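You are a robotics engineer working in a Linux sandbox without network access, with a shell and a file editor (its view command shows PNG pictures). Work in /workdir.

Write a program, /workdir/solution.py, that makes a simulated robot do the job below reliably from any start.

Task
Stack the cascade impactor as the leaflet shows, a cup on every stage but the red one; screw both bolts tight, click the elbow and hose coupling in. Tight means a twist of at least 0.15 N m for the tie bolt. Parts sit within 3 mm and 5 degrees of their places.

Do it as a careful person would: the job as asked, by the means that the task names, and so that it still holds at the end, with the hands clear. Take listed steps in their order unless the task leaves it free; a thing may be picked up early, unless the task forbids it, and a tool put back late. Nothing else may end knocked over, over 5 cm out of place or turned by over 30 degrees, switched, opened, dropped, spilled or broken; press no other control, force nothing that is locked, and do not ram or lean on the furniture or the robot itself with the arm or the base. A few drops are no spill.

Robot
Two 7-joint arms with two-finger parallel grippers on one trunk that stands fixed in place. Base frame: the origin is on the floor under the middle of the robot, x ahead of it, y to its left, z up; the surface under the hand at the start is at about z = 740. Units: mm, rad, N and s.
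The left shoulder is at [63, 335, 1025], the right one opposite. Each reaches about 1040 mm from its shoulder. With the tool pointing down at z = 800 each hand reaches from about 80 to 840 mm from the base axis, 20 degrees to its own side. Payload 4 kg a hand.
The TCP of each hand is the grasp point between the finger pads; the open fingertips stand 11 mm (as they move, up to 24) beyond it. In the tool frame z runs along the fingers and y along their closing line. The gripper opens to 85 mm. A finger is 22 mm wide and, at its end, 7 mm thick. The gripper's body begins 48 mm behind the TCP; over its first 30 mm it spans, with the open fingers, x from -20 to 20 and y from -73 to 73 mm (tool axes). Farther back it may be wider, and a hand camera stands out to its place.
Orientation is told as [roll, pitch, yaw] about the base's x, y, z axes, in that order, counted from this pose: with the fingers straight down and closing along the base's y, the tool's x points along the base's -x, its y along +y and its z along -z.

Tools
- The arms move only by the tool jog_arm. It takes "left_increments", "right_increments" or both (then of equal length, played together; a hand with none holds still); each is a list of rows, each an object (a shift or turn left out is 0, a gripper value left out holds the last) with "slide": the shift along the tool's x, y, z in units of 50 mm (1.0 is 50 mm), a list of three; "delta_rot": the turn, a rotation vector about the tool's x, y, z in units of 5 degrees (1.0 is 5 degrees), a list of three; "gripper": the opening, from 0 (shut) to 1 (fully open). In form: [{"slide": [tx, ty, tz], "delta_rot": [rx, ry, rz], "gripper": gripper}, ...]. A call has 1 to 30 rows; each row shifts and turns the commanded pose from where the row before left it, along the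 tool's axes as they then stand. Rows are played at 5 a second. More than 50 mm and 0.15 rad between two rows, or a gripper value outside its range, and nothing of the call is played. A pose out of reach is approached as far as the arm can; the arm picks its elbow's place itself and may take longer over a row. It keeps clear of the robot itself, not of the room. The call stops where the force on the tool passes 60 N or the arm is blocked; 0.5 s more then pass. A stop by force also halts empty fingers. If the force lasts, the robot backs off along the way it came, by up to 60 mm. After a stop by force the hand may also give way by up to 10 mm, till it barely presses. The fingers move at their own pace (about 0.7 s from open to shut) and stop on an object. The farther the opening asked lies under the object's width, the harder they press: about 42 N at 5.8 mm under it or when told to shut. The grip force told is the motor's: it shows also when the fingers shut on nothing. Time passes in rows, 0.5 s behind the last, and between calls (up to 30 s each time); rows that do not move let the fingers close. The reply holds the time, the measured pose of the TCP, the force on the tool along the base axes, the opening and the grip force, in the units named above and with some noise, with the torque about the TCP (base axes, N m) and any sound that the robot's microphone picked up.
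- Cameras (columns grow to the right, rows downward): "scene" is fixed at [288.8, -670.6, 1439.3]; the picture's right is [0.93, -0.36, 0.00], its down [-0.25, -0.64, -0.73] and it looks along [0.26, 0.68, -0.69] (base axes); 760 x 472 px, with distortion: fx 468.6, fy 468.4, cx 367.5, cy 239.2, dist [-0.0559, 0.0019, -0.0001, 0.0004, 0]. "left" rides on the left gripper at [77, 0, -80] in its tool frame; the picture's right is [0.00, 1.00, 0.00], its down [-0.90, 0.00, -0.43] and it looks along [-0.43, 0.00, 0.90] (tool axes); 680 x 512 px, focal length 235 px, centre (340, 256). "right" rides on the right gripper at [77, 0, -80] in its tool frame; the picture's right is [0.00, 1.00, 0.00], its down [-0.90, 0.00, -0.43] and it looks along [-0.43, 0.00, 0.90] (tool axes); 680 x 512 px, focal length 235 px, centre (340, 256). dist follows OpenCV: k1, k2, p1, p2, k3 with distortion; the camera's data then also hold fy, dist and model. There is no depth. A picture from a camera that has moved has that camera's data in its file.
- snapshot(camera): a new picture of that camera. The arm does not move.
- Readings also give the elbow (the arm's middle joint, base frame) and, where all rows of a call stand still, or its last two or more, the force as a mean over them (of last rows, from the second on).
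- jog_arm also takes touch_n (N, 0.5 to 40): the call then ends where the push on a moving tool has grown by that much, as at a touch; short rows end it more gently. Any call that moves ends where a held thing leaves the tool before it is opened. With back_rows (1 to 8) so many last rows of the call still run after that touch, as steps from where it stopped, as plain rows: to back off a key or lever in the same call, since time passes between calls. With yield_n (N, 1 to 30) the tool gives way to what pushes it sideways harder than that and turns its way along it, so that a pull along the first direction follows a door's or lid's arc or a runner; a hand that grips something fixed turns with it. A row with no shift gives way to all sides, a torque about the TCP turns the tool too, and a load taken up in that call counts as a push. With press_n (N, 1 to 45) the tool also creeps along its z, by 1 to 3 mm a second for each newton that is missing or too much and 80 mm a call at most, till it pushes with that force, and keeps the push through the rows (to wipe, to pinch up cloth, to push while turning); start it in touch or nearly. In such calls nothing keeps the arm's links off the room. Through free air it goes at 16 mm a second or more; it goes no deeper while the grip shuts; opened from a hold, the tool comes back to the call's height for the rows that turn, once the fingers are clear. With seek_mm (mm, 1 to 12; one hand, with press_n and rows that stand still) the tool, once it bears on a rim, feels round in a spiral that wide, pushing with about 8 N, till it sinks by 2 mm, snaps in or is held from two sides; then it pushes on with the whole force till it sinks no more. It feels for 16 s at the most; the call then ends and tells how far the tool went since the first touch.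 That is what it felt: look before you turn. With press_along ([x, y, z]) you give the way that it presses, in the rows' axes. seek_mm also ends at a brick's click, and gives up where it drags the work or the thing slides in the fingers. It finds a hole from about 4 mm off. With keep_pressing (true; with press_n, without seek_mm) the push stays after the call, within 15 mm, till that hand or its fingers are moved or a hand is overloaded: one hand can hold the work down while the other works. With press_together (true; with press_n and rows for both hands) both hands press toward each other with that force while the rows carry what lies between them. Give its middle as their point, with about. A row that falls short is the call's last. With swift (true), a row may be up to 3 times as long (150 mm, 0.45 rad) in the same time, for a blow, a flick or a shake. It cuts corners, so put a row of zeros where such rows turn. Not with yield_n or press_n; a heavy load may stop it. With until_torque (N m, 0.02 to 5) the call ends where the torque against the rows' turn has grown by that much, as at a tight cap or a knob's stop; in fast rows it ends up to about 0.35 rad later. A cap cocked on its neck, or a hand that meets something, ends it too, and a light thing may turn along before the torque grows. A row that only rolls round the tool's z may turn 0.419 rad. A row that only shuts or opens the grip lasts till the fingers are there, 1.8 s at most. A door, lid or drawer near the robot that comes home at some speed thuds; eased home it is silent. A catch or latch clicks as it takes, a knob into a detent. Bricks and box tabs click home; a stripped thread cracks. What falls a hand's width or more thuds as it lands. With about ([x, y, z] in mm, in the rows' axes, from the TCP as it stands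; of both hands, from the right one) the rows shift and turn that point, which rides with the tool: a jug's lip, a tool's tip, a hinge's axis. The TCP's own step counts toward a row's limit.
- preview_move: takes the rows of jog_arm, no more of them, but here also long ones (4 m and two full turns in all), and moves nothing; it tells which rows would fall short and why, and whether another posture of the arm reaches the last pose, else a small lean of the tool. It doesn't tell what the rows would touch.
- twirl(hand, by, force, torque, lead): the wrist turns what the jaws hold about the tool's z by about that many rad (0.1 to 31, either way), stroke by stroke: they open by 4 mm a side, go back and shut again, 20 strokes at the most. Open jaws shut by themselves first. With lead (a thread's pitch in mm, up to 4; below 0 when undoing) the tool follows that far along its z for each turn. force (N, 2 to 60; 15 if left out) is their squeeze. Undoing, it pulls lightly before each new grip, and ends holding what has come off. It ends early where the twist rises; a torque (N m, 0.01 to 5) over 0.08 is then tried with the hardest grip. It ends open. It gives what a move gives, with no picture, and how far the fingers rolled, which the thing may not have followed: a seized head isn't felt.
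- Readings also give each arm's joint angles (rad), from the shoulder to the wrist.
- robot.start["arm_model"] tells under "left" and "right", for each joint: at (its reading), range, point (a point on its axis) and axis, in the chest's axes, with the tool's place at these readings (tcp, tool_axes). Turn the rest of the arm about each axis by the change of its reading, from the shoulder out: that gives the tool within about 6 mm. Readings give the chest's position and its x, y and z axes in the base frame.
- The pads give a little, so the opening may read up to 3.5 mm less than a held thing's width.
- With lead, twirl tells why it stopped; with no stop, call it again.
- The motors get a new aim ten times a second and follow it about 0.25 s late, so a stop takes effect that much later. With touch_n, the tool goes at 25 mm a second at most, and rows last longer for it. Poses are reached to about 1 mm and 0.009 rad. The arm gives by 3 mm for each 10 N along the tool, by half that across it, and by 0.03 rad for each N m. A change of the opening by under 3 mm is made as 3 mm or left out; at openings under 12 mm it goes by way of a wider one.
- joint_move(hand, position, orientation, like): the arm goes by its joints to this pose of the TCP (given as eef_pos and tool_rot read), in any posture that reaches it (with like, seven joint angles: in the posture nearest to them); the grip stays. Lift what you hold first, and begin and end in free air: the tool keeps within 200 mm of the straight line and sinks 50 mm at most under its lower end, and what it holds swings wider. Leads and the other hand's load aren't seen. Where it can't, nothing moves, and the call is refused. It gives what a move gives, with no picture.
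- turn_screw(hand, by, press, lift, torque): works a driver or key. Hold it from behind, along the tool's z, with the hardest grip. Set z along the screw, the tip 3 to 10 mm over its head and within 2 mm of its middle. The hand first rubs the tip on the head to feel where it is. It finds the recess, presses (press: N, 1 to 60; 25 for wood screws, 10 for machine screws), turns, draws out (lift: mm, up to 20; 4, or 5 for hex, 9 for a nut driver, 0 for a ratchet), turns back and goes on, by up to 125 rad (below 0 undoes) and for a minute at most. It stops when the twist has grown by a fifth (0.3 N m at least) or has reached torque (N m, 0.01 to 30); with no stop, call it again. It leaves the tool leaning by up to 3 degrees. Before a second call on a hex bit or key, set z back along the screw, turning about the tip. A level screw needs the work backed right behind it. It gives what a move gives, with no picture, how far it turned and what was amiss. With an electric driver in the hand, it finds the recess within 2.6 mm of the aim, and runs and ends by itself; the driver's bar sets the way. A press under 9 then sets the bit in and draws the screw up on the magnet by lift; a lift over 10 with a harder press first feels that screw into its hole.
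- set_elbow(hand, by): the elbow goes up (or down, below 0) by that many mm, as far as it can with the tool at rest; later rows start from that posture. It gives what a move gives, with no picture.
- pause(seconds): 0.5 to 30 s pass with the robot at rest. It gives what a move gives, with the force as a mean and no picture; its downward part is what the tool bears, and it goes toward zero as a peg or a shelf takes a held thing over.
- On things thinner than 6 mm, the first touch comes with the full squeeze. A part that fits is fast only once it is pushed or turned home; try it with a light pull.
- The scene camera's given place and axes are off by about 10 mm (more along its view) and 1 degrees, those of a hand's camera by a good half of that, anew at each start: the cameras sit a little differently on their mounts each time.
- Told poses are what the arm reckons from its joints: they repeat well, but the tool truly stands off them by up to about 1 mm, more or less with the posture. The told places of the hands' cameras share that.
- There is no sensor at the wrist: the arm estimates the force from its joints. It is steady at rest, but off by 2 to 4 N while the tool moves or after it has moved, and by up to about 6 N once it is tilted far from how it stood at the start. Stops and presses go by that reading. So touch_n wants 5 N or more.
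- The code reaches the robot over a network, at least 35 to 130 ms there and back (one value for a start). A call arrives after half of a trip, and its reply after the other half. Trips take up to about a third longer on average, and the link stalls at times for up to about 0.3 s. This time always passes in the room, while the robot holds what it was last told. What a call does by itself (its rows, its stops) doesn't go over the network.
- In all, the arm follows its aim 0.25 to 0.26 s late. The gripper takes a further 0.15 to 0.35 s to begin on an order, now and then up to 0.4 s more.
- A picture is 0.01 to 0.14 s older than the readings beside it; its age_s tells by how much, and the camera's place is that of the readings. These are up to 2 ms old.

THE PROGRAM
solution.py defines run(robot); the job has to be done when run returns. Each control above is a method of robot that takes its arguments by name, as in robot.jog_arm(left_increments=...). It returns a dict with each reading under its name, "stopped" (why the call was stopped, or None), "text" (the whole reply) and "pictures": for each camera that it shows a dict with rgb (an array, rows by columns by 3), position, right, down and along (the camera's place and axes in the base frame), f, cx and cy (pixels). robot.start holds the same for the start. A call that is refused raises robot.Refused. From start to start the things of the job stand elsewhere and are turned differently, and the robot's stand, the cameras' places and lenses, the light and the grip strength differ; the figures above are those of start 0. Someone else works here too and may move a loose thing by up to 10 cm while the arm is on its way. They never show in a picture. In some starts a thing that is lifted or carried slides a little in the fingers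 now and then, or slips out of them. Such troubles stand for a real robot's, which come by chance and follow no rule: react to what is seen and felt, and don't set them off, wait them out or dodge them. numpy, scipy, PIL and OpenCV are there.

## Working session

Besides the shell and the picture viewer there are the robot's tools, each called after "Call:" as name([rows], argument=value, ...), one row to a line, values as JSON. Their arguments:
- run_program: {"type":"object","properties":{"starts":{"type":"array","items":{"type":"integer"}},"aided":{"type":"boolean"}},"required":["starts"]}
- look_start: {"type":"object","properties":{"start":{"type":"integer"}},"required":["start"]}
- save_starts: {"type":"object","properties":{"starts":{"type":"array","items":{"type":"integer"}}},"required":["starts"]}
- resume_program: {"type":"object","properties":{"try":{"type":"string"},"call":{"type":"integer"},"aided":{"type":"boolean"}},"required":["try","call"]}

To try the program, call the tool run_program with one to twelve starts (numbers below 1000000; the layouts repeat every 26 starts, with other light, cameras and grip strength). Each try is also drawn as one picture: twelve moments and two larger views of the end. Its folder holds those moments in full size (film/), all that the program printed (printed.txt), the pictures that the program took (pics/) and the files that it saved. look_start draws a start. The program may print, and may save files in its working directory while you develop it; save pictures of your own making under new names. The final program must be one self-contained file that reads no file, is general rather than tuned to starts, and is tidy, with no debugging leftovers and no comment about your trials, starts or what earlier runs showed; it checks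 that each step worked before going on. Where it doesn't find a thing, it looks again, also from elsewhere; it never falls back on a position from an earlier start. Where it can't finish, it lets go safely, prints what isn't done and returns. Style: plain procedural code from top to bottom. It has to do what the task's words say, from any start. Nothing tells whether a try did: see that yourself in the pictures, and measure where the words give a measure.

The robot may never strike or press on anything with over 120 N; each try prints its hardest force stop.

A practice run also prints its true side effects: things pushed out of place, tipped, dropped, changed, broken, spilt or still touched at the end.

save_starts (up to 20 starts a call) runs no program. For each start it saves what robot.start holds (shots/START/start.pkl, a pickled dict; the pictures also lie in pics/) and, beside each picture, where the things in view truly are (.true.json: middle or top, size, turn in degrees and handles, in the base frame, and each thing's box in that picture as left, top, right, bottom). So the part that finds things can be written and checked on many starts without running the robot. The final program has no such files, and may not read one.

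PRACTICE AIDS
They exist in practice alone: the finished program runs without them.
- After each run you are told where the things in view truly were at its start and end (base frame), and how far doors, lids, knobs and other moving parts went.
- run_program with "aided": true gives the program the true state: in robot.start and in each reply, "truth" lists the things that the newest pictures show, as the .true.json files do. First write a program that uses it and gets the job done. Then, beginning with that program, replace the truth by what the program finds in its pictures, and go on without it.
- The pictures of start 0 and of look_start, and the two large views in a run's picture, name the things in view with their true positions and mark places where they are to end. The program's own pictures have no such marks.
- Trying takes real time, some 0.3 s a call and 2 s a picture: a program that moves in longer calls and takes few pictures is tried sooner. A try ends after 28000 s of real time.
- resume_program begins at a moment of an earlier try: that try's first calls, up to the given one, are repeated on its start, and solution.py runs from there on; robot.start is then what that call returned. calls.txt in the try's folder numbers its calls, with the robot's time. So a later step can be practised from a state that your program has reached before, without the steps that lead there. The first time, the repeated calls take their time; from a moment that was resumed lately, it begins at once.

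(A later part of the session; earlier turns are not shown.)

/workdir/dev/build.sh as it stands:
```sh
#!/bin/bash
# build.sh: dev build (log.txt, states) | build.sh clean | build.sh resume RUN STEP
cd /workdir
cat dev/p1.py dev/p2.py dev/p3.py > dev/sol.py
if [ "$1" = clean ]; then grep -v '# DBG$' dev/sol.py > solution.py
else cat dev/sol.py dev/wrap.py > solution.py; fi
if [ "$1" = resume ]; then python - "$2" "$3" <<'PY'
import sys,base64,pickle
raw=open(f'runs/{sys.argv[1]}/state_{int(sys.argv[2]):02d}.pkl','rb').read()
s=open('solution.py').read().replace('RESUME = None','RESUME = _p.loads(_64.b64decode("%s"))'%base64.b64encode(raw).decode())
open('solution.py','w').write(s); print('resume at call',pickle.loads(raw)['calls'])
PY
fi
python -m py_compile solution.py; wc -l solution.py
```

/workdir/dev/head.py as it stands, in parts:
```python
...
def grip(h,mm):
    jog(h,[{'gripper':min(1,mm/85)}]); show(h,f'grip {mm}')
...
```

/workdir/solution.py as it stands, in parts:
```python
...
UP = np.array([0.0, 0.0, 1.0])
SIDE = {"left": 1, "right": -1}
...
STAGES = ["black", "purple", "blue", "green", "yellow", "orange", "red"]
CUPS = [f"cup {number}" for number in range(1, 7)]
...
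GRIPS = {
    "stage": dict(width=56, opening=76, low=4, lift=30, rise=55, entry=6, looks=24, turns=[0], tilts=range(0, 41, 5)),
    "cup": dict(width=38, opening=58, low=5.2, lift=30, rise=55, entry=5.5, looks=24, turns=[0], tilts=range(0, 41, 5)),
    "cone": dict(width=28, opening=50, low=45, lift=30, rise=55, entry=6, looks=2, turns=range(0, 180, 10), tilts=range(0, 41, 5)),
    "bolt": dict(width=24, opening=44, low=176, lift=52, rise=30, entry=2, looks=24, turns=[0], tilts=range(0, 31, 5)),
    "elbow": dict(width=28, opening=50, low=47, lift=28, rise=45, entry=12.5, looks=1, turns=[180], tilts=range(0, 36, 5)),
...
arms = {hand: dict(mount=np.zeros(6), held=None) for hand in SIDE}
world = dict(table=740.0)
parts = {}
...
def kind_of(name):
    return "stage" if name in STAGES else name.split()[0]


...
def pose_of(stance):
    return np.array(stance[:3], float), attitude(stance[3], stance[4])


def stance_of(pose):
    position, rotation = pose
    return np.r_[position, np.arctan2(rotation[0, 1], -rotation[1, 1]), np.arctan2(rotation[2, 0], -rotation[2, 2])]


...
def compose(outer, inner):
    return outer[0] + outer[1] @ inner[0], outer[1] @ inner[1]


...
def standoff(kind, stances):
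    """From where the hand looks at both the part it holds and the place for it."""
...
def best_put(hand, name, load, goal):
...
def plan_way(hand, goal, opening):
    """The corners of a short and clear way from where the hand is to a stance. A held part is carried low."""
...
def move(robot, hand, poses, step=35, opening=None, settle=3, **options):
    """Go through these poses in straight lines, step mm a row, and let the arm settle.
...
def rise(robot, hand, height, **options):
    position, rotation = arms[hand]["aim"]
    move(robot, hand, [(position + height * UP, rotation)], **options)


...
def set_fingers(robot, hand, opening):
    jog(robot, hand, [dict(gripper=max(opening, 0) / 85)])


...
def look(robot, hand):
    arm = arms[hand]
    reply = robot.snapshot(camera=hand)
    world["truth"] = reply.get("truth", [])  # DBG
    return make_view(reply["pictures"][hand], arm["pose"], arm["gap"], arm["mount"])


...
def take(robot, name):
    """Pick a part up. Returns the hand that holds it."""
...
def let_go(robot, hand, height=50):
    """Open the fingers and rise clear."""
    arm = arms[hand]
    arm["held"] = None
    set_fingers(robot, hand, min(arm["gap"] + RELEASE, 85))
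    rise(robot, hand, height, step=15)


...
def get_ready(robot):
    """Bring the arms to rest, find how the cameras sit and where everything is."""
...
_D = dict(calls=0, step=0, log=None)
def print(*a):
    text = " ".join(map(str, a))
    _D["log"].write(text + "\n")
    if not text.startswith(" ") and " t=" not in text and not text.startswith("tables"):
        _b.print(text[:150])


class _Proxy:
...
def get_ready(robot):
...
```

Call:
run_program(starts=[12,13,22,23,25,33,40,134], aided=true)

```text
start 12: the program ran to its end; ended at 852 s after 350 calls; force stops 0; side effects: none; picture: runs/029_start12/film.png
truly, at the start (base frame, mm): black filter stage middle [493.0, 217.0, 753.0], turned -136.0 degrees; collection cup middle [769.0, -62.0, 746.0], turned -109.0 degrees; purple jet stage middle [664.0, 106.0, 753.0], turned -91.0 degrees; collection cup middle [483.0, -196.0, 746.0], turned 86.0 degrees; blue jet stage middle [616.0, 188.0, 753.0], turned 28.0 degrees; collection cup middle [577.0, -238.0, 746.0], turned -62.0 degrees; green jet stage middle [576.0, 79.0, 753.0], turned 43.0 degrees; collection cup middle [490.0, -309.0, 746.0], turned 171.0 degrees; yellow jet stage middle [645.0, 312.0, 753.0], turned 15.0 degrees; collection cup middle [581.0, -314.0, 746.0], turned 129.0 degrees; orange jet stage middle [522.0, -57.0, 753.0], turned -6.0 degrees; collection cup middle [561.0, -445.0, 746.0], turned -62.0 degrees; red jet stage middle [800.0, 213.0, 753.0], turned -89.0 degrees; inlet cone middle [791.0, 66.0, 769.0], turned 82.0 degrees; tie bolt middle [700.0, -227.0, 838.0], turned -80.0 degrees; tie bolt middle [710.0, -286.0, 838.0], turned -80.0 degrees
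truly, at the end (base frame, mm): black filter stage middle [493.0, 217.0, 753.0], turned -136.0 degrees; collection cup middle [769.0, -62.0, 746.0], turned -109.0 degrees; purple jet stage middle [664.0, 106.0, 753.0], turned -91.0 degrees; collection cup middle [483.0, -196.0, 746.0], turned 86.0 degrees; blue jet stage middle [616.0, 188.0, 753.0], turned 28.0 degrees; collection cup middle [577.0, -238.0, 746.0], turned -62.0 degrees; green jet stage middle [576.0, 79.0, 753.0], turned 43.0 degrees; collection cup middle [490.0, -309.0, 746.0], turned 171.0 degrees; yellow jet stage middle [645.0, 312.0, 753.0], turned 15.0 degrees; collection cup middle [581.0, -314.0, 746.0], turned 129.0 degrees; orange jet stage middle [522.0, -57.0, 753.0], turned -6.0 degrees; collection cup middle [561.0, -445.0, 746.0], turned -62.0 degrees; red jet stage middle [800.0, 213.0, 753.0], turned -89.0 degrees; inlet cone middle [796.0, 65.0, 769.0], turned 80.0 degrees; tie bolt middle [702.0, -227.0, 838.0], turned -95.0 degrees; tie bolt middle [899.0, -320.0, 748.0], turned -126.0 degrees
HELD bolt 2 bolt 2 does not go back where it was
SLIP call 120 bolt 2: bolt 2 does not go back where  at [-0.  0. 60.] -> [(array([-4., 58., 94.]), 1, -80.0), (array([193., -35.,   4.]), 87, -126.0)]
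HELD elbow elbow does not go back where it was
SLIP call 198 elbow: elbow does not go back where i at [ 0. -0. 33.] -> []
cycles {'bolt': 8, 'elbow': 3, 'coupling': 6, 'cone': 5}

start 13: the program ran to its end; ended at 891 s after 389 calls; force stops 0; side effects: none; picture: runs/029_start13/film.png
truly, at the start (base frame, mm): black filter stage middle [508.0, 378.0, 753.0], turned -29.0 degrees; collection cup middle [512.0, 51.0, 746.0], turned -137.0 degrees; purple jet stage middle [562.0, -64.0, 753.0], turned -166.0 degrees; collection cup middle [531.0, -243.0, 746.0], turned 79.0 degrees; blue jet stage middle [620.0, 427.0, 753.0], turned -141.0 degrees; collection cup middle [469.0, -154.0, 746.0], turned -30.0 degrees; green jet stage middle [569.0, 540.0, 753.0], turned -126.0 degrees; collection cup middle [787.0, 121.0, 746.0], turned 33.0 degrees; yellow jet stage middle [543.0, 195.0, 753.0], turned 169.0 degrees; collection cup middle [545.0, -329.0, 746.0], turned 158.0 degrees; orange jet stage middle [750.0, 354.0, 753.0], turned -172.0 degrees; collection cup middle [804.0, 19.0, 746.0], turned -74.0 degrees; red jet stage middle [471.0, 283.0, 753.0], turned -177.0 degrees; inlet cone middle [657.0, 241.0, 769.0], turned 38.0 degrees; tie bolt middle [695.0, -72.0, 838.0], turned -81.0 degrees; tie bolt middle [705.0, -131.0, 838.0], turned -81.0 degrees
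truly, at the end (base frame, mm): black filter stage middle [508.0, 378.0, 753.0], turned -29.0 degrees; collection cup middle [512.0, 51.0, 746.0], turned -137.0 degrees; purple jet stage middle [562.0, -64.0, 753.0], turned -166.0 degrees; collection cup middle [483.0, -246.0, 746.0], turned 105.0 degrees; blue jet stage middle [620.0, 427.0, 753.0], turned -141.0 degrees; collection cup middle [469.0, -154.0, 746.0], turned -30.0 degrees; green jet stage middle [569.0, 540.0, 753.0], turned -126.0 degrees; collection cup middle [787.0, 121.0, 746.0], turned 33.0 degrees; yellow jet stage middle [543.0, 195.0, 753.0], turned 169.0 degrees; collection cup middle [545.0, -329.0, 746.0], turned 158.0 degrees; orange jet stage middle [750.0, 354.0, 753.0], turned -172.0 degrees; collection cup middle [804.0, 19.0, 746.0], turned -74.0 degrees; red jet stage middle [471.0, 283.0, 753.0], turned -177.0 degrees; inlet cone middle [652.0, 251.0, 769.0], turned 38.0 degrees; tie bolt middle [621.0, -34.0, 748.0], turned 86.0 degrees; tie bolt middle [707.0, -132.0, 838.0], turned -81.0 degrees
SLIP call 90 cone: cone slipped out of the finger at [ 0.  1. 29.] -> [(array([-5., 10., 29.]), 0, 38.0)]
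HELD bolt 1 bolt 1 does not go back where it was
SLIP call 108 bolt 1: bolt 1 does not go back where  at [-0.  1. 63.] -> [(array([-77.,  36.,   3.]), 87, 86.0), (array([  7., -61.,  93.]), 0, -81.0)
HELD coupling coupling does not go back where it was
SLIP call 205 cone: cannot find: cone at [-145. -170.   36.] -> [(array([   1.,  171., -134.]), 0, 38.0)]
HELD elbow elbow does not go back where it was
SLIP call 236 elbow: elbow does not go back where i at [-0.  0. 35.] -> []
cycles {'bolt': 10, 'elbow': 3, 'coupling': 8, 'cone': 2}

start 22: the program ran to its end; ended at 810 s after 359 calls; force stops 0; side effects: none; picture: runs/029_start22/film.png
truly, at the start (base frame, mm): black filter stage middle [601.0, 404.0, 753.0], turned 41.0 degrees; collection cup middle [458.0, -254.0, 746.0], turned 162.0 degrees; purple jet stage middle [674.0, 177.0, 753.0], turned -153.0 degrees; collection cup middle [578.0, -117.0, 746.0], turned -131.0 degrees; blue jet stage middle [481.0, 392.0, 753.0], turned -13.0 degrees; collection cup middle [502.0, -415.0, 746.0], turned -1.0 degrees; green jet stage middle [471.0, -50.0, 753.0], turned 145.0 degrees; collection cup middle [439.0, -158.0, 746.0], turned -170.0 degrees; yellow jet stage middle [478.0, 104.0, 753.0], turned -99.0 degrees; collection cup middle [777.0, 36.0, 746.0], turned 175.0 degrees; orange jet stage middle [568.0, 177.0, 753.0], turned -128.0 degrees; collection cup middle [528.0, -196.0, 746.0], turned 42.0 degrees; red jet stage middle [485.0, 302.0, 753.0], turned 127.0 degrees; inlet cone middle [731.0, 356.0, 769.0], turned 17.0 degrees; tie bolt middle [700.0, -161.0, 838.0], turned -73.0 degrees; tie bolt middle [717.0, -219.0, 838.0], turned -73.0 degrees
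truly, at the end (base frame, mm): black filter stage middle [601.0, 404.0, 753.0], turned 41.0 degrees; collection cup middle [458.0, -254.0, 746.0], turned 162.0 degrees; purple jet stage middle [674.0, 177.0, 753.0], turned -153.0 degrees; collection cup middle [576.0, -115.0, 746.0], turned -130.0 degrees; blue jet stage middle [481.0, 392.0, 753.0], turned -13.0 degrees; collection cup middle [502.0, -415.0, 746.0], turned -1.0 degrees; green jet stage middle [471.0, -50.0, 753.0], turned 145.0 degrees; collection cup middle [439.0, -158.0, 746.0], turned -170.0 degrees; yellow jet stage middle [478.0, 104.0, 753.0], turned -99.0 degrees; collection cup middle [777.0, 36.0, 746.0], turned 175.0 degrees; orange jet stage middle [568.0, 177.0, 753.0], turned -128.0 degrees; collection cup middle [528.0, -196.0, 746.0], turned 42.0 degrees; red jet stage middle [485.0, 302.0, 753.0], turned 127.0 degrees; inlet cone middle [713.0, 304.0, 769.0], turned -11.0 degrees; tie bolt middle [658.0, -87.0, 759.0], turned 125.0 degrees; tie bolt middle [707.0, -100.0, 778.0], turned 36.0 degrees
HELD bolt 2 bolt 2 does not go back where it was
SLIP call 120 bolt 2: bolt 2 does not go back where  at [-0. -0. 62.] -> [(array([-16.,  60.,  94.]), 1, -43.0), (array([ -1., 113.,  36.]), 108, 25.0
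HELD elbow elbow does not go back where it was
SLIP call 229 cone: cone slipped out of the finger at [ -5. -13.  40.] -> [(array([-21., -53.,  30.]), 0, -11.0)]
SLIP call 277 bolt 1: cannot find: bolt 1 at [-207.  248.  171.] -> [(array([-38.,  71.,  15.]), 94, 125.0), (array([12., 58., 34.]), 107, 36.0)]
HELD elbow elbow does not go back where it was
SLIP call 297 elbow: elbow does not go back where i at [ 0. -1. 30.] -> []
cycles {'bolt': 6, 'elbow': 4, 'coupling': 7, 'cone': 3}

start 23: the program ran to its end; ended at 879 s after 372 calls; force stops 0; side effects: none; picture: runs/029_start23/film.png
truly, at the start (base frame, mm): black filter stage middle [763.0, 396.0, 753.0], turned 128.0 degrees; collection cup middle [590.0, -101.0, 746.0], turned 106.0 degrees; purple jet stage middle [761.0, 89.0, 753.0], turned -92.0 degrees; collection cup middle [476.0, 142.0, 746.0], turned -114.0 degrees; blue jet stage middle [624.0, 480.0, 753.0], turned 66.0 degrees; collection cup middle [816.0, -256.0, 746.0], turned 145.0 degrees; green jet stage middle [525.0, 62.0, 753.0], turned 143.0 degrees; collection cup middle [449.0, -105.0, 746.0], turned 91.0 degrees; yellow jet stage middle [654.0, 248.0, 753.0], turned 124.0 degrees; collection cup middle [476.0, -356.0, 746.0], turned -65.0 degrees; orange jet stage middle [489.0, 456.0, 753.0], turned -175.0 degrees; collection cup middle [556.0, -24.0, 746.0], turned -6.0 degrees; red jet stage middle [542.0, 352.0, 753.0], turned -73.0 degrees; inlet cone middle [760.0, 242.0, 769.0], turned 114.0 degrees; tie bolt middle [691.0, -62.0, 838.0], turned -82.0 degrees; tie bolt middle [700.0, -121.0, 838.0], turned -82.0 degrees
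truly, at the end (base frame, mm): black filter stage middle [763.0, 396.0, 753.0], turned 128.0 degrees; collection cup middle [590.0, -101.0, 746.0], turned 106.0 degrees; purple jet stage middle [761.0, 89.0, 753.0], turned -92.0 degrees; collection cup middle [476.0, 142.0, 746.0], turned -114.0 degrees; blue jet stage middle [624.0, 480.0, 753.0], turned 66.0 degrees; collection cup middle [816.0, -256.0, 746.0], turned 145.0 degrees; green jet stage middle [505.0, 48.0, 753.0], turned 163.0 degrees; collection cup middle [449.0, -105.0, 746.0], turned 91.0 degrees; yellow jet stage middle [654.0, 248.0, 753.0], turned 124.0 degrees; collection cup middle [476.0, -356.0, 746.0], turned -65.0 degrees; orange jet stage middle [489.0, 456.0, 753.0], turned -175.0 degrees; collection cup middle [556.0, -24.0, 746.0], turned -6.0 degrees; red jet stage middle [542.0, 352.0, 753.0], turned -73.0 degrees; inlet cone middle [766.0, 241.0, 769.0], turned 110.0 degrees; tie bolt middle [599.0, 50.0, 759.0], turned -143.0 degrees; tie bolt middle [699.0, -121.0, 838.0], turned -74.0 degrees
HELD bolt 1 bolt 1 does not go back where it was
SLIP call 109 bolt 1: bolt 1 does not go back where  at [ 1. -0. 61.] -> [(array([-93., 108.,  15.]), 94, -143.0), (array([  8., -63.,  94.]), 0, -82.
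SLIP call 127 bolt 2: bolt 2 slipped out of the fing at [-0.  0. 52.] -> [(array([-100.,  170.,   15.]), 94, -143.0), (array([-0., -1., 94.]), 0, -74.
HELD elbow elbow does not go back where it was
HELD elbow elbow does not go back where it was
SLIP call 237 elbow: elbow does not go back where i at [ 0. -0. 30.] -> []
HELD coupling coupling does not go back where it was
SLIP call 366 cone: cannot find: cone at [-145. -170.   36.] -> [(array([ 116.,  161., -133.]), 0, 110.0)]
cycles {'bolt': 4, 'elbow': 4, 'coupling': 6, 'cone': 6}

start 25: the program ran to its end; ended at 833 s after 359 calls; force stops 0; side effects: none; picture: runs/029_start25/film.png
truly, at the start (base frame, mm): black filter stage middle [493.0, -18.0, 753.0], turned -110.0 degrees; collection cup middle [557.0, -287.0, 746.0], turned -114.0 degrees; purple jet stage middle [808.0, 16.0, 753.0], turned -168.0 degrees; collection cup middle [477.0, -362.0, 746.0], turned -7.0 degrees; blue jet stage middle [704.0, 182.0, 753.0], turned 30.0 degrees; collection cup middle [471.0, -264.0, 746.0], turned 71.0 degrees; green jet stage middle [523.0, 258.0, 753.0], turned 122.0 degrees; collection cup middle [548.0, 141.0, 746.0], turned 51.0 degrees; yellow jet stage middle [709.0, 366.0, 753.0], turned -1.0 degrees; collection cup middle [490.0, -148.0, 746.0], turned -146.0 degrees; orange jet stage middle [617.0, 463.0, 753.0], turned 124.0 degrees; collection cup middle [815.0, -129.0, 746.0], turned -77.0 degrees; red jet stage middle [439.0, 139.0, 753.0], turned -87.0 degrees; inlet cone middle [832.0, 259.0, 769.0], turned 90.0 degrees; tie bolt middle [686.0, -162.0, 838.0], turned -78.0 degrees; tie bolt middle [699.0, -221.0, 838.0], turned -78.0 degrees
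truly, at the end (base frame, mm): black filter stage middle [493.0, -18.0, 753.0], turned -110.0 degrees; collection cup middle [557.0, -287.0, 746.0], turned -114.0 degrees; purple jet stage middle [808.0, 16.0, 753.0], turned -168.0 degrees; collection cup middle [474.0, -361.0, 746.0], turned -5.0 degrees; blue jet stage middle [704.0, 182.0, 753.0], turned 30.0 degrees; collection cup middle [471.0, -264.0, 746.0], turned 71.0 degrees; green jet stage middle [523.0, 258.0, 753.0], turned 122.0 degrees; collection cup middle [548.0, 141.0, 746.0], turned 51.0 degrees; yellow jet stage middle [709.0, 366.0, 753.0], turned -1.0 degrees; collection cup middle [490.0, -148.0, 746.0], turned -146.0 degrees; orange jet stage middle [617.0, 463.0, 753.0], turned 124.0 degrees; collection cup middle [815.0, -129.0, 746.0], turned -77.0 degrees; red jet stage middle [439.0, 139.0, 753.0], turned -87.0 degrees; inlet cone middle [602.0, 182.0, 769.0], turned 90.0 degrees; tie bolt middle [686.0, -162.0, 838.0], turned -100.0 degrees; tie bolt middle [783.0, -214.0, 775.0], turned -36.0 degrees
HELD elbow elbow does not go back where it was
SLIP call 64 elbow: elbow does not go back where i at [ 1. -0. 35.] -> []
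HELD bolt 1 bolt 1 does not go back where it was
SLIP call 172 bolt 1: bolt 1 does not go back where  at [-1. -0. 56.] -> [(array([-3.,  0., 93.]), 0, -100.0), (array([ 10., -59.,  93.]), 0, 12.0)]
HELD bolt 2 bolt 2 does not go back where it was
SLIP call 237 bolt 2: bolt 2 does not go back where  at [-0. -2. 60.] -> [(array([-14.,  63.,  93.]), 0, -100.0), (array([83., 11., 30.]), 105, -36.0)
SLIP call 299 cone: cone slipped out of the finger at [-249.  -92.   56.] -> [(array([-233.,  -76.,   29.]), 0, 90.0)]
cycles {'bolt': 7, 'elbow': 1, 'coupling': 9, 'cone': 5}

start 33: the program ran to its end; ended at 852 s after 363 calls; force stops 0; side effects: none; picture: runs/029_start33/film.png
truly, at the start (base frame, mm): black filter stage middle [483.0, 258.0, 753.0], turned -24.0 degrees; collection cup middle [598.0, -156.0, 746.0], turned 90.0 degrees; purple jet stage middle [674.0, 159.0, 753.0], turned -60.0 degrees; collection cup middle [624.0, -336.0, 746.0], turned 141.0 degrees; blue jet stage middle [626.0, 339.0, 753.0], turned -92.0 degrees; collection cup middle [660.0, -207.0, 746.0], turned 93.0 degrees; green jet stage middle [516.0, 51.0, 753.0], turned -10.0 degrees; collection cup middle [577.0, -471.0, 746.0], turned -169.0 degrees; yellow jet stage middle [520.0, 161.0, 753.0], turned 72.0 degrees; collection cup middle [751.0, -73.0, 746.0], turned -164.0 degrees; orange jet stage middle [504.0, 413.0, 753.0], turned 8.0 degrees; collection cup middle [489.0, -138.0, 746.0], turned -40.0 degrees; red jet stage middle [597.0, 251.0, 753.0], turned -172.0 degrees; inlet cone middle [768.0, 130.0, 769.0], turned -91.0 degrees; tie bolt middle [743.0, -176.0, 838.0], turned -94.0 degrees; tie bolt middle [739.0, -236.0, 838.0],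 turned -94.0 degrees
truly, at the end (base frame, mm): black filter stage middle [483.0, 258.0, 753.0], turned -24.0 degrees; collection cup middle [598.0, -156.0, 746.0], turned 90.0 degrees; purple jet stage middle [674.0, 159.0, 753.0], turned -60.0 degrees; collection cup middle [624.0, -336.0, 746.0], turned 141.0 degrees; blue jet stage middle [626.0, 339.0, 753.0], turned -92.0 degrees; collection cup middle [660.0, -207.0, 746.0], turned 93.0 degrees; green jet stage middle [516.0, 51.0, 753.0], turned -10.0 degrees; collection cup middle [576.0, -471.0, 746.0], turned -169.0 degrees; yellow jet stage middle [520.0, 161.0, 753.0], turned 72.0 degrees; collection cup middle [744.0, -73.0, 746.0], turned -160.0 degrees; orange jet stage middle [504.0, 413.0, 753.0], turned 8.0 degrees; collection cup middle [489.0, -138.0, 746.0], turned -40.0 degrees; red jet stage middle [597.0, 251.0, 753.0], turned -172.0 degrees; inlet cone middle [770.0, 128.0, 769.0], turned -92.0 degrees; tie bolt middle [726.0, -126.0, 779.0], turned -137.0 degrees; tie bolt middle [740.0, -237.0, 838.0], turned -78.0 degrees
HELD elbow elbow does not go back where it was
SLIP call 133 elbow: elbow does not go back where i at [-0.  0. 34.] -> []
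HELD bolt 1 bolt 1 does not go back where it was
SLIP call 353 bolt 1: bolt 1 does not go back where  at [-0.  0. 59.] -> [(array([-18.,  55.,  34.]), 107, -137.0), (array([ -4., -56.,  93.]), 1, -78
cycles {'bolt': 11, 'elbow': 2, 'coupling': 5, 'cone': 5}

start 40: the program ran to its end; ended at 835 s after 352 calls; force stops 0; side effects: none; picture: runs/029_start40/film.png
truly, at the start (base frame, mm): black filter stage middle [547.0, 235.0, 753.0], turned -22.0 degrees; collection cup middle [545.0, -156.0, 746.0], turned 109.0 degrees; purple jet stage middle [802.0, 263.0, 753.0], turned -61.0 degrees; collection cup middle [822.0, -203.0, 746.0], turned 113.0 degrees; blue jet stage middle [638.0, 381.0, 753.0], turned -159.0 degrees; collection cup middle [473.0, -87.0, 746.0], turned 46.0 degrees; green jet stage middle [772.0, -49.0, 753.0], turned 94.0 degrees; collection cup middle [651.0, -320.0, 746.0], turned -110.0 degrees; yellow jet stage middle [523.0, -6.0, 753.0], turned -109.0 degrees; collection cup middle [617.0, -191.0, 746.0], turned -56.0 degrees; orange jet stage middle [532.0, 362.0, 753.0], turned 117.0 degrees; collection cup middle [553.0, -318.0, 746.0], turned 108.0 degrees; red jet stage middle [511.0, 101.0, 753.0], turned -158.0 degrees; inlet cone middle [668.0, 138.0, 769.0], turned 158.0 degrees; tie bolt middle [726.0, -145.0, 838.0], turned -89.0 degrees; tie bolt middle [727.0, -205.0, 838.0], turned -89.0 degrees
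truly, at the end (base frame, mm): black filter stage middle [547.0, 235.0, 753.0], turned -22.0 degrees; collection cup middle [545.0, -156.0, 746.0], turned 109.0 degrees; purple jet stage middle [802.0, 263.0, 753.0], turned -61.0 degrees; collection cup middle [822.0, -203.0, 746.0], turned 113.0 degrees; blue jet stage middle [638.0, 381.0, 753.0], turned -159.0 degrees; collection cup middle [473.0, -87.0, 746.0], turned 46.0 degrees; green jet stage middle [772.0, -49.0, 753.0], turned 94.0 degrees; collection cup middle [651.0, -320.0, 746.0], turned -110.0 degrees; yellow jet stage middle [523.0, -6.0, 753.0], turned -109.0 degrees; collection cup middle [617.0, -191.0, 746.0], turned -56.0 degrees; orange jet stage middle [532.0, 362.0, 753.0], turned 117.0 degrees; collection cup middle [553.0, -318.0, 746.0], turned 108.0 degrees; red jet stage middle [511.0, 101.0, 753.0], turned -158.0 degrees; inlet cone middle [673.0, 141.0, 769.0], turned 154.0 degrees; tie bolt middle [726.0, -145.0, 838.0], turned -90.0 degrees; tie bolt middle [725.0, -206.0, 838.0], turned -78.0 degrees
HELD elbow elbow does not go back where it was
SLIP call 202 elbow: elbow does not go back where i at [ 0.  1. 30.] -> []
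cycles {'bolt': 10, 'elbow': 3, 'coupling': 5, 'cone': 5}

start 134: the program ran to its end; ended at 898 s after 354 calls; force stops 0; side effects: none; picture: runs/029_start134/film.png
truly, at the start (base frame, mm): black filter stage middle [567.0, 384.0, 753.0], turned -142.0 degrees; collection cup middle [721.0, -479.0, 746.0], turned 73.0 degrees; purple jet stage middle [663.0, 108.0, 753.0], turned -178.0 degrees; collection cup middle [557.0, -67.0, 746.0], turned 36.0 degrees; blue jet stage middle [598.0, 277.0, 753.0], turned -117.0 degrees; collection cup middle [538.0, -174.0, 746.0], turned 127.0 degrees; green jet stage middle [841.0, -184.0, 753.0], turned -74.0 degrees; collection cup middle [820.0, -416.0, 746.0], turned -121.0 degrees; yellow jet stage middle [809.0, 138.0, 753.0], turned -21.0 degrees; collection cup middle [562.0, -464.0, 746.0], turned -148.0 degrees; orange jet stage middle [550.0, 137.0, 753.0], turned -141.0 degrees; collection cup middle [531.0, -241.0, 746.0], turned -99.0 degrees; red jet stage middle [701.0, 215.0, 753.0], turned -91.0 degrees; inlet cone middle [823.0, 305.0, 769.0], turned 132.0 degrees; tie bolt middle [677.0, -237.0, 838.0], turned -75.0 degrees; tie bolt middle [693.0, -295.0, 838.0], turned -75.0 degrees
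truly, at the end (base frame, mm): black filter stage middle [567.0, 384.0, 753.0], turned -142.0 degrees; collection cup middle [721.0, -479.0, 746.0], turned 73.0 degrees; purple jet stage middle [663.0, 108.0, 753.0], turned -178.0 degrees; collection cup middle [557.0, -67.0, 746.0], turned 36.0 degrees; blue jet stage middle [598.0, 277.0, 753.0], turned -117.0 degrees; collection cup middle [538.0, -174.0, 746.0], turned 127.0 degrees; green jet stage middle [841.0, -184.0, 753.0], turned -74.0 degrees; collection cup middle [820.0, -416.0, 746.0], turned -121.0 degrees; yellow jet stage middle [809.0, 138.0, 753.0], turned -21.0 degrees; collection cup middle [562.0, -464.0, 746.0], turned -148.0 degrees; orange jet stage middle [550.0, 137.0, 753.0], turned -141.0 degrees; collection cup middle [531.0, -241.0, 746.0], turned -99.0 degrees; red jet stage middle [701.0, 215.0, 753.0], turned -91.0 degrees; inlet cone middle [827.0, 306.0, 769.0], turned 140.0 degrees; tie bolt middle [675.0, -237.0, 838.0], turned -74.0 degrees; tie bolt middle [799.0, -315.0, 772.0], turned -107.0 degrees
HELD bolt 2 bolt 2 does not go back where it was
SLIP call 189 bolt 2: bolt 2 does not go back where  at [ 1. -1. 60.] -> [(array([-19.,  61.,  93.]), 1, -60.0), (array([104., -18.,  27.]), 102, -107
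SLIP call 275 coupling: coupling slipped out of the fi at [-95. 173.  13.] -> []
cycles {'bolt': 9, 'elbow': 5, 'coupling': 4, 'cone': 5}
```

```bash
cd /workdir
cat > dev/carrytest.py <<'EOF'

def run(robot):
    np.set_printoptions(suppress=True, legacy="1.25", linewidth=200)
    _D.update(log=open("log.txt", "w", buffering=1), t0=_t.time())
    try:
        _slips(_Proxy(robot))
    except Exception:
        print(_tb.format_exc()); _b.print(_tb.format_exc()[-500:])


def _slips(robot):
    import json
    get_ready(robot)
    rng = np.random.default_rng(int(parts["red"][0][0]))
    cycles, out = 0, []
    names = list(rng.permutation(STAGES + CUPS))
    for name in names * 3:
        if name not in parts or _t.time() - _D["t0"] > 1450: continue
        kind = kind_of(name); grip = GRIPS[kind]
        level = STAGES.index(name) if kind == "stage" else int(rng.integers(1, 7))
        for k in range(7): parts.pop(f"stage fake {k}", None)
        for k in range(level): parts[f"stage fake {k}"] = (parts["base"][0] + (30 + 19 * k) * UP, np.eye(3))
        goal = (parts["base"][0] + (30 + 19 * level) * UP, parts["base"][1])
        globals()["place_for"] = lambda n: goal
        try:
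            hand = take(robot, name)
            arm = arms[hand]
            p, R = arm["aim"]
            stance = best_put(hand, name, arm["load"], goal)[1]
            corners = [stance_of(arm["aim"])] + plan_way(hand, standoff(kind, stance[None])[0], 0)
            way, left = [], 15
            for a, b in zip(corners, corners[1:]):
                n = max(np.linalg.norm((b - a)[:3]) / 35, np.linalg.norm((b - a)[3:]) / 0.12)
                if n < 0.02: continue
                if left > 0.5: way.append(a + (b - a) * min(1, left / n))
                left -= np.ceil(n) + 1
            for k in range(6):
                if k:
                    set_fingers(robot, hand, grip["width"] - 7); arm["held"] = name
                    rise(robot, hand, grip["lift"], step=12, settle=0)
                cycles += 1
                move(robot, hand, [pose_of(s) for s in way], settle=0)
                move(robot, hand, [pose_of(s) for s in way[-2::-1]] + [(p, R), (p - 23 * UP, R)], settle=0)
                move(robot, hand, [(p - 30 * UP, R)], step=4, settle=1, touch_n=7)
                arm["held"] = None
                set_fingers(robot, hand, grip["width"] + 11)
            rise(robot, hand, 60)
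        except RuntimeError as e:
            hand = next(h for h in SIDE if not arms[h]["parked"]); arm = arms[hand]
            if "slipped" not in str(e):
                print("OTHER", name, e); let_go(robot, hand, 60); parts[kind + " ghost " + name] = parts.pop(name); continue
            where = compose(arm["pose"], arm["load"])[0]
            calls, tilt = _D["calls"], np.degrees(stance_of(arm["pose"])[4])
            state = dict(arms=arms, world={k: v for k, v in world.items() if k not in ("reply", "truth")}, parts=parts, stack=stack, step=0, calls=calls, name=name, hand=hand)
            _p.dump(state, open(f"slip_{calls}.pkl", "wb"))
            let_go(robot, hand, max(860 - where[2], 20))
            look(robot, hand)
            others = [v[0] for n, v in parts.items() if n != name and kind_of(n) == kind and "fake" not in n]
            near = [t for t in world["truth"] if (name in t["name"] if kind == "stage" else "cup" in t["name"] and min(np.linalg.norm((np.array(t["centre"]) - o)[:2]) for o in others) > 8)]
            near.sort(key=lambda t: np.linalg.norm(np.array(t["centre"]) - where))
            t = near[0] if near else None
            good = t and t["tilt"] < 3 and t["centre"][2] < (755 if kind == "stage" else 748)
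            line = f"{kind[0]}{where[2] - 740:.0f}/{tilt:.0f}:" + (f"{np.linalg.norm((np.array(t['centre']) - where)[:2]):.0f}" if t else "?")
            print("   SLIP", calls, name, where.round(), t)
            out.append(line + ("" if good else f" BAD(call {calls} {t and (t['tilt'], t['centre'][2] - 740)})"))
            if good: parts[name] = (np.r_[t["centre"][:2], world["table"]], np.eye(3))
            else:
                old = parts.pop(name)
                if t: parts[kind + " ghost " + name] = (np.r_[t["centre"][:2], t["centre"][2] - 5], np.eye(3))
    _b.print("cycles", cycles, " ".join(out))
EOF
dev/build.sh; cat dev/carrytest.py >> solution.py; python -m py_compile solution.py
```

```text
1397 solution.py
```

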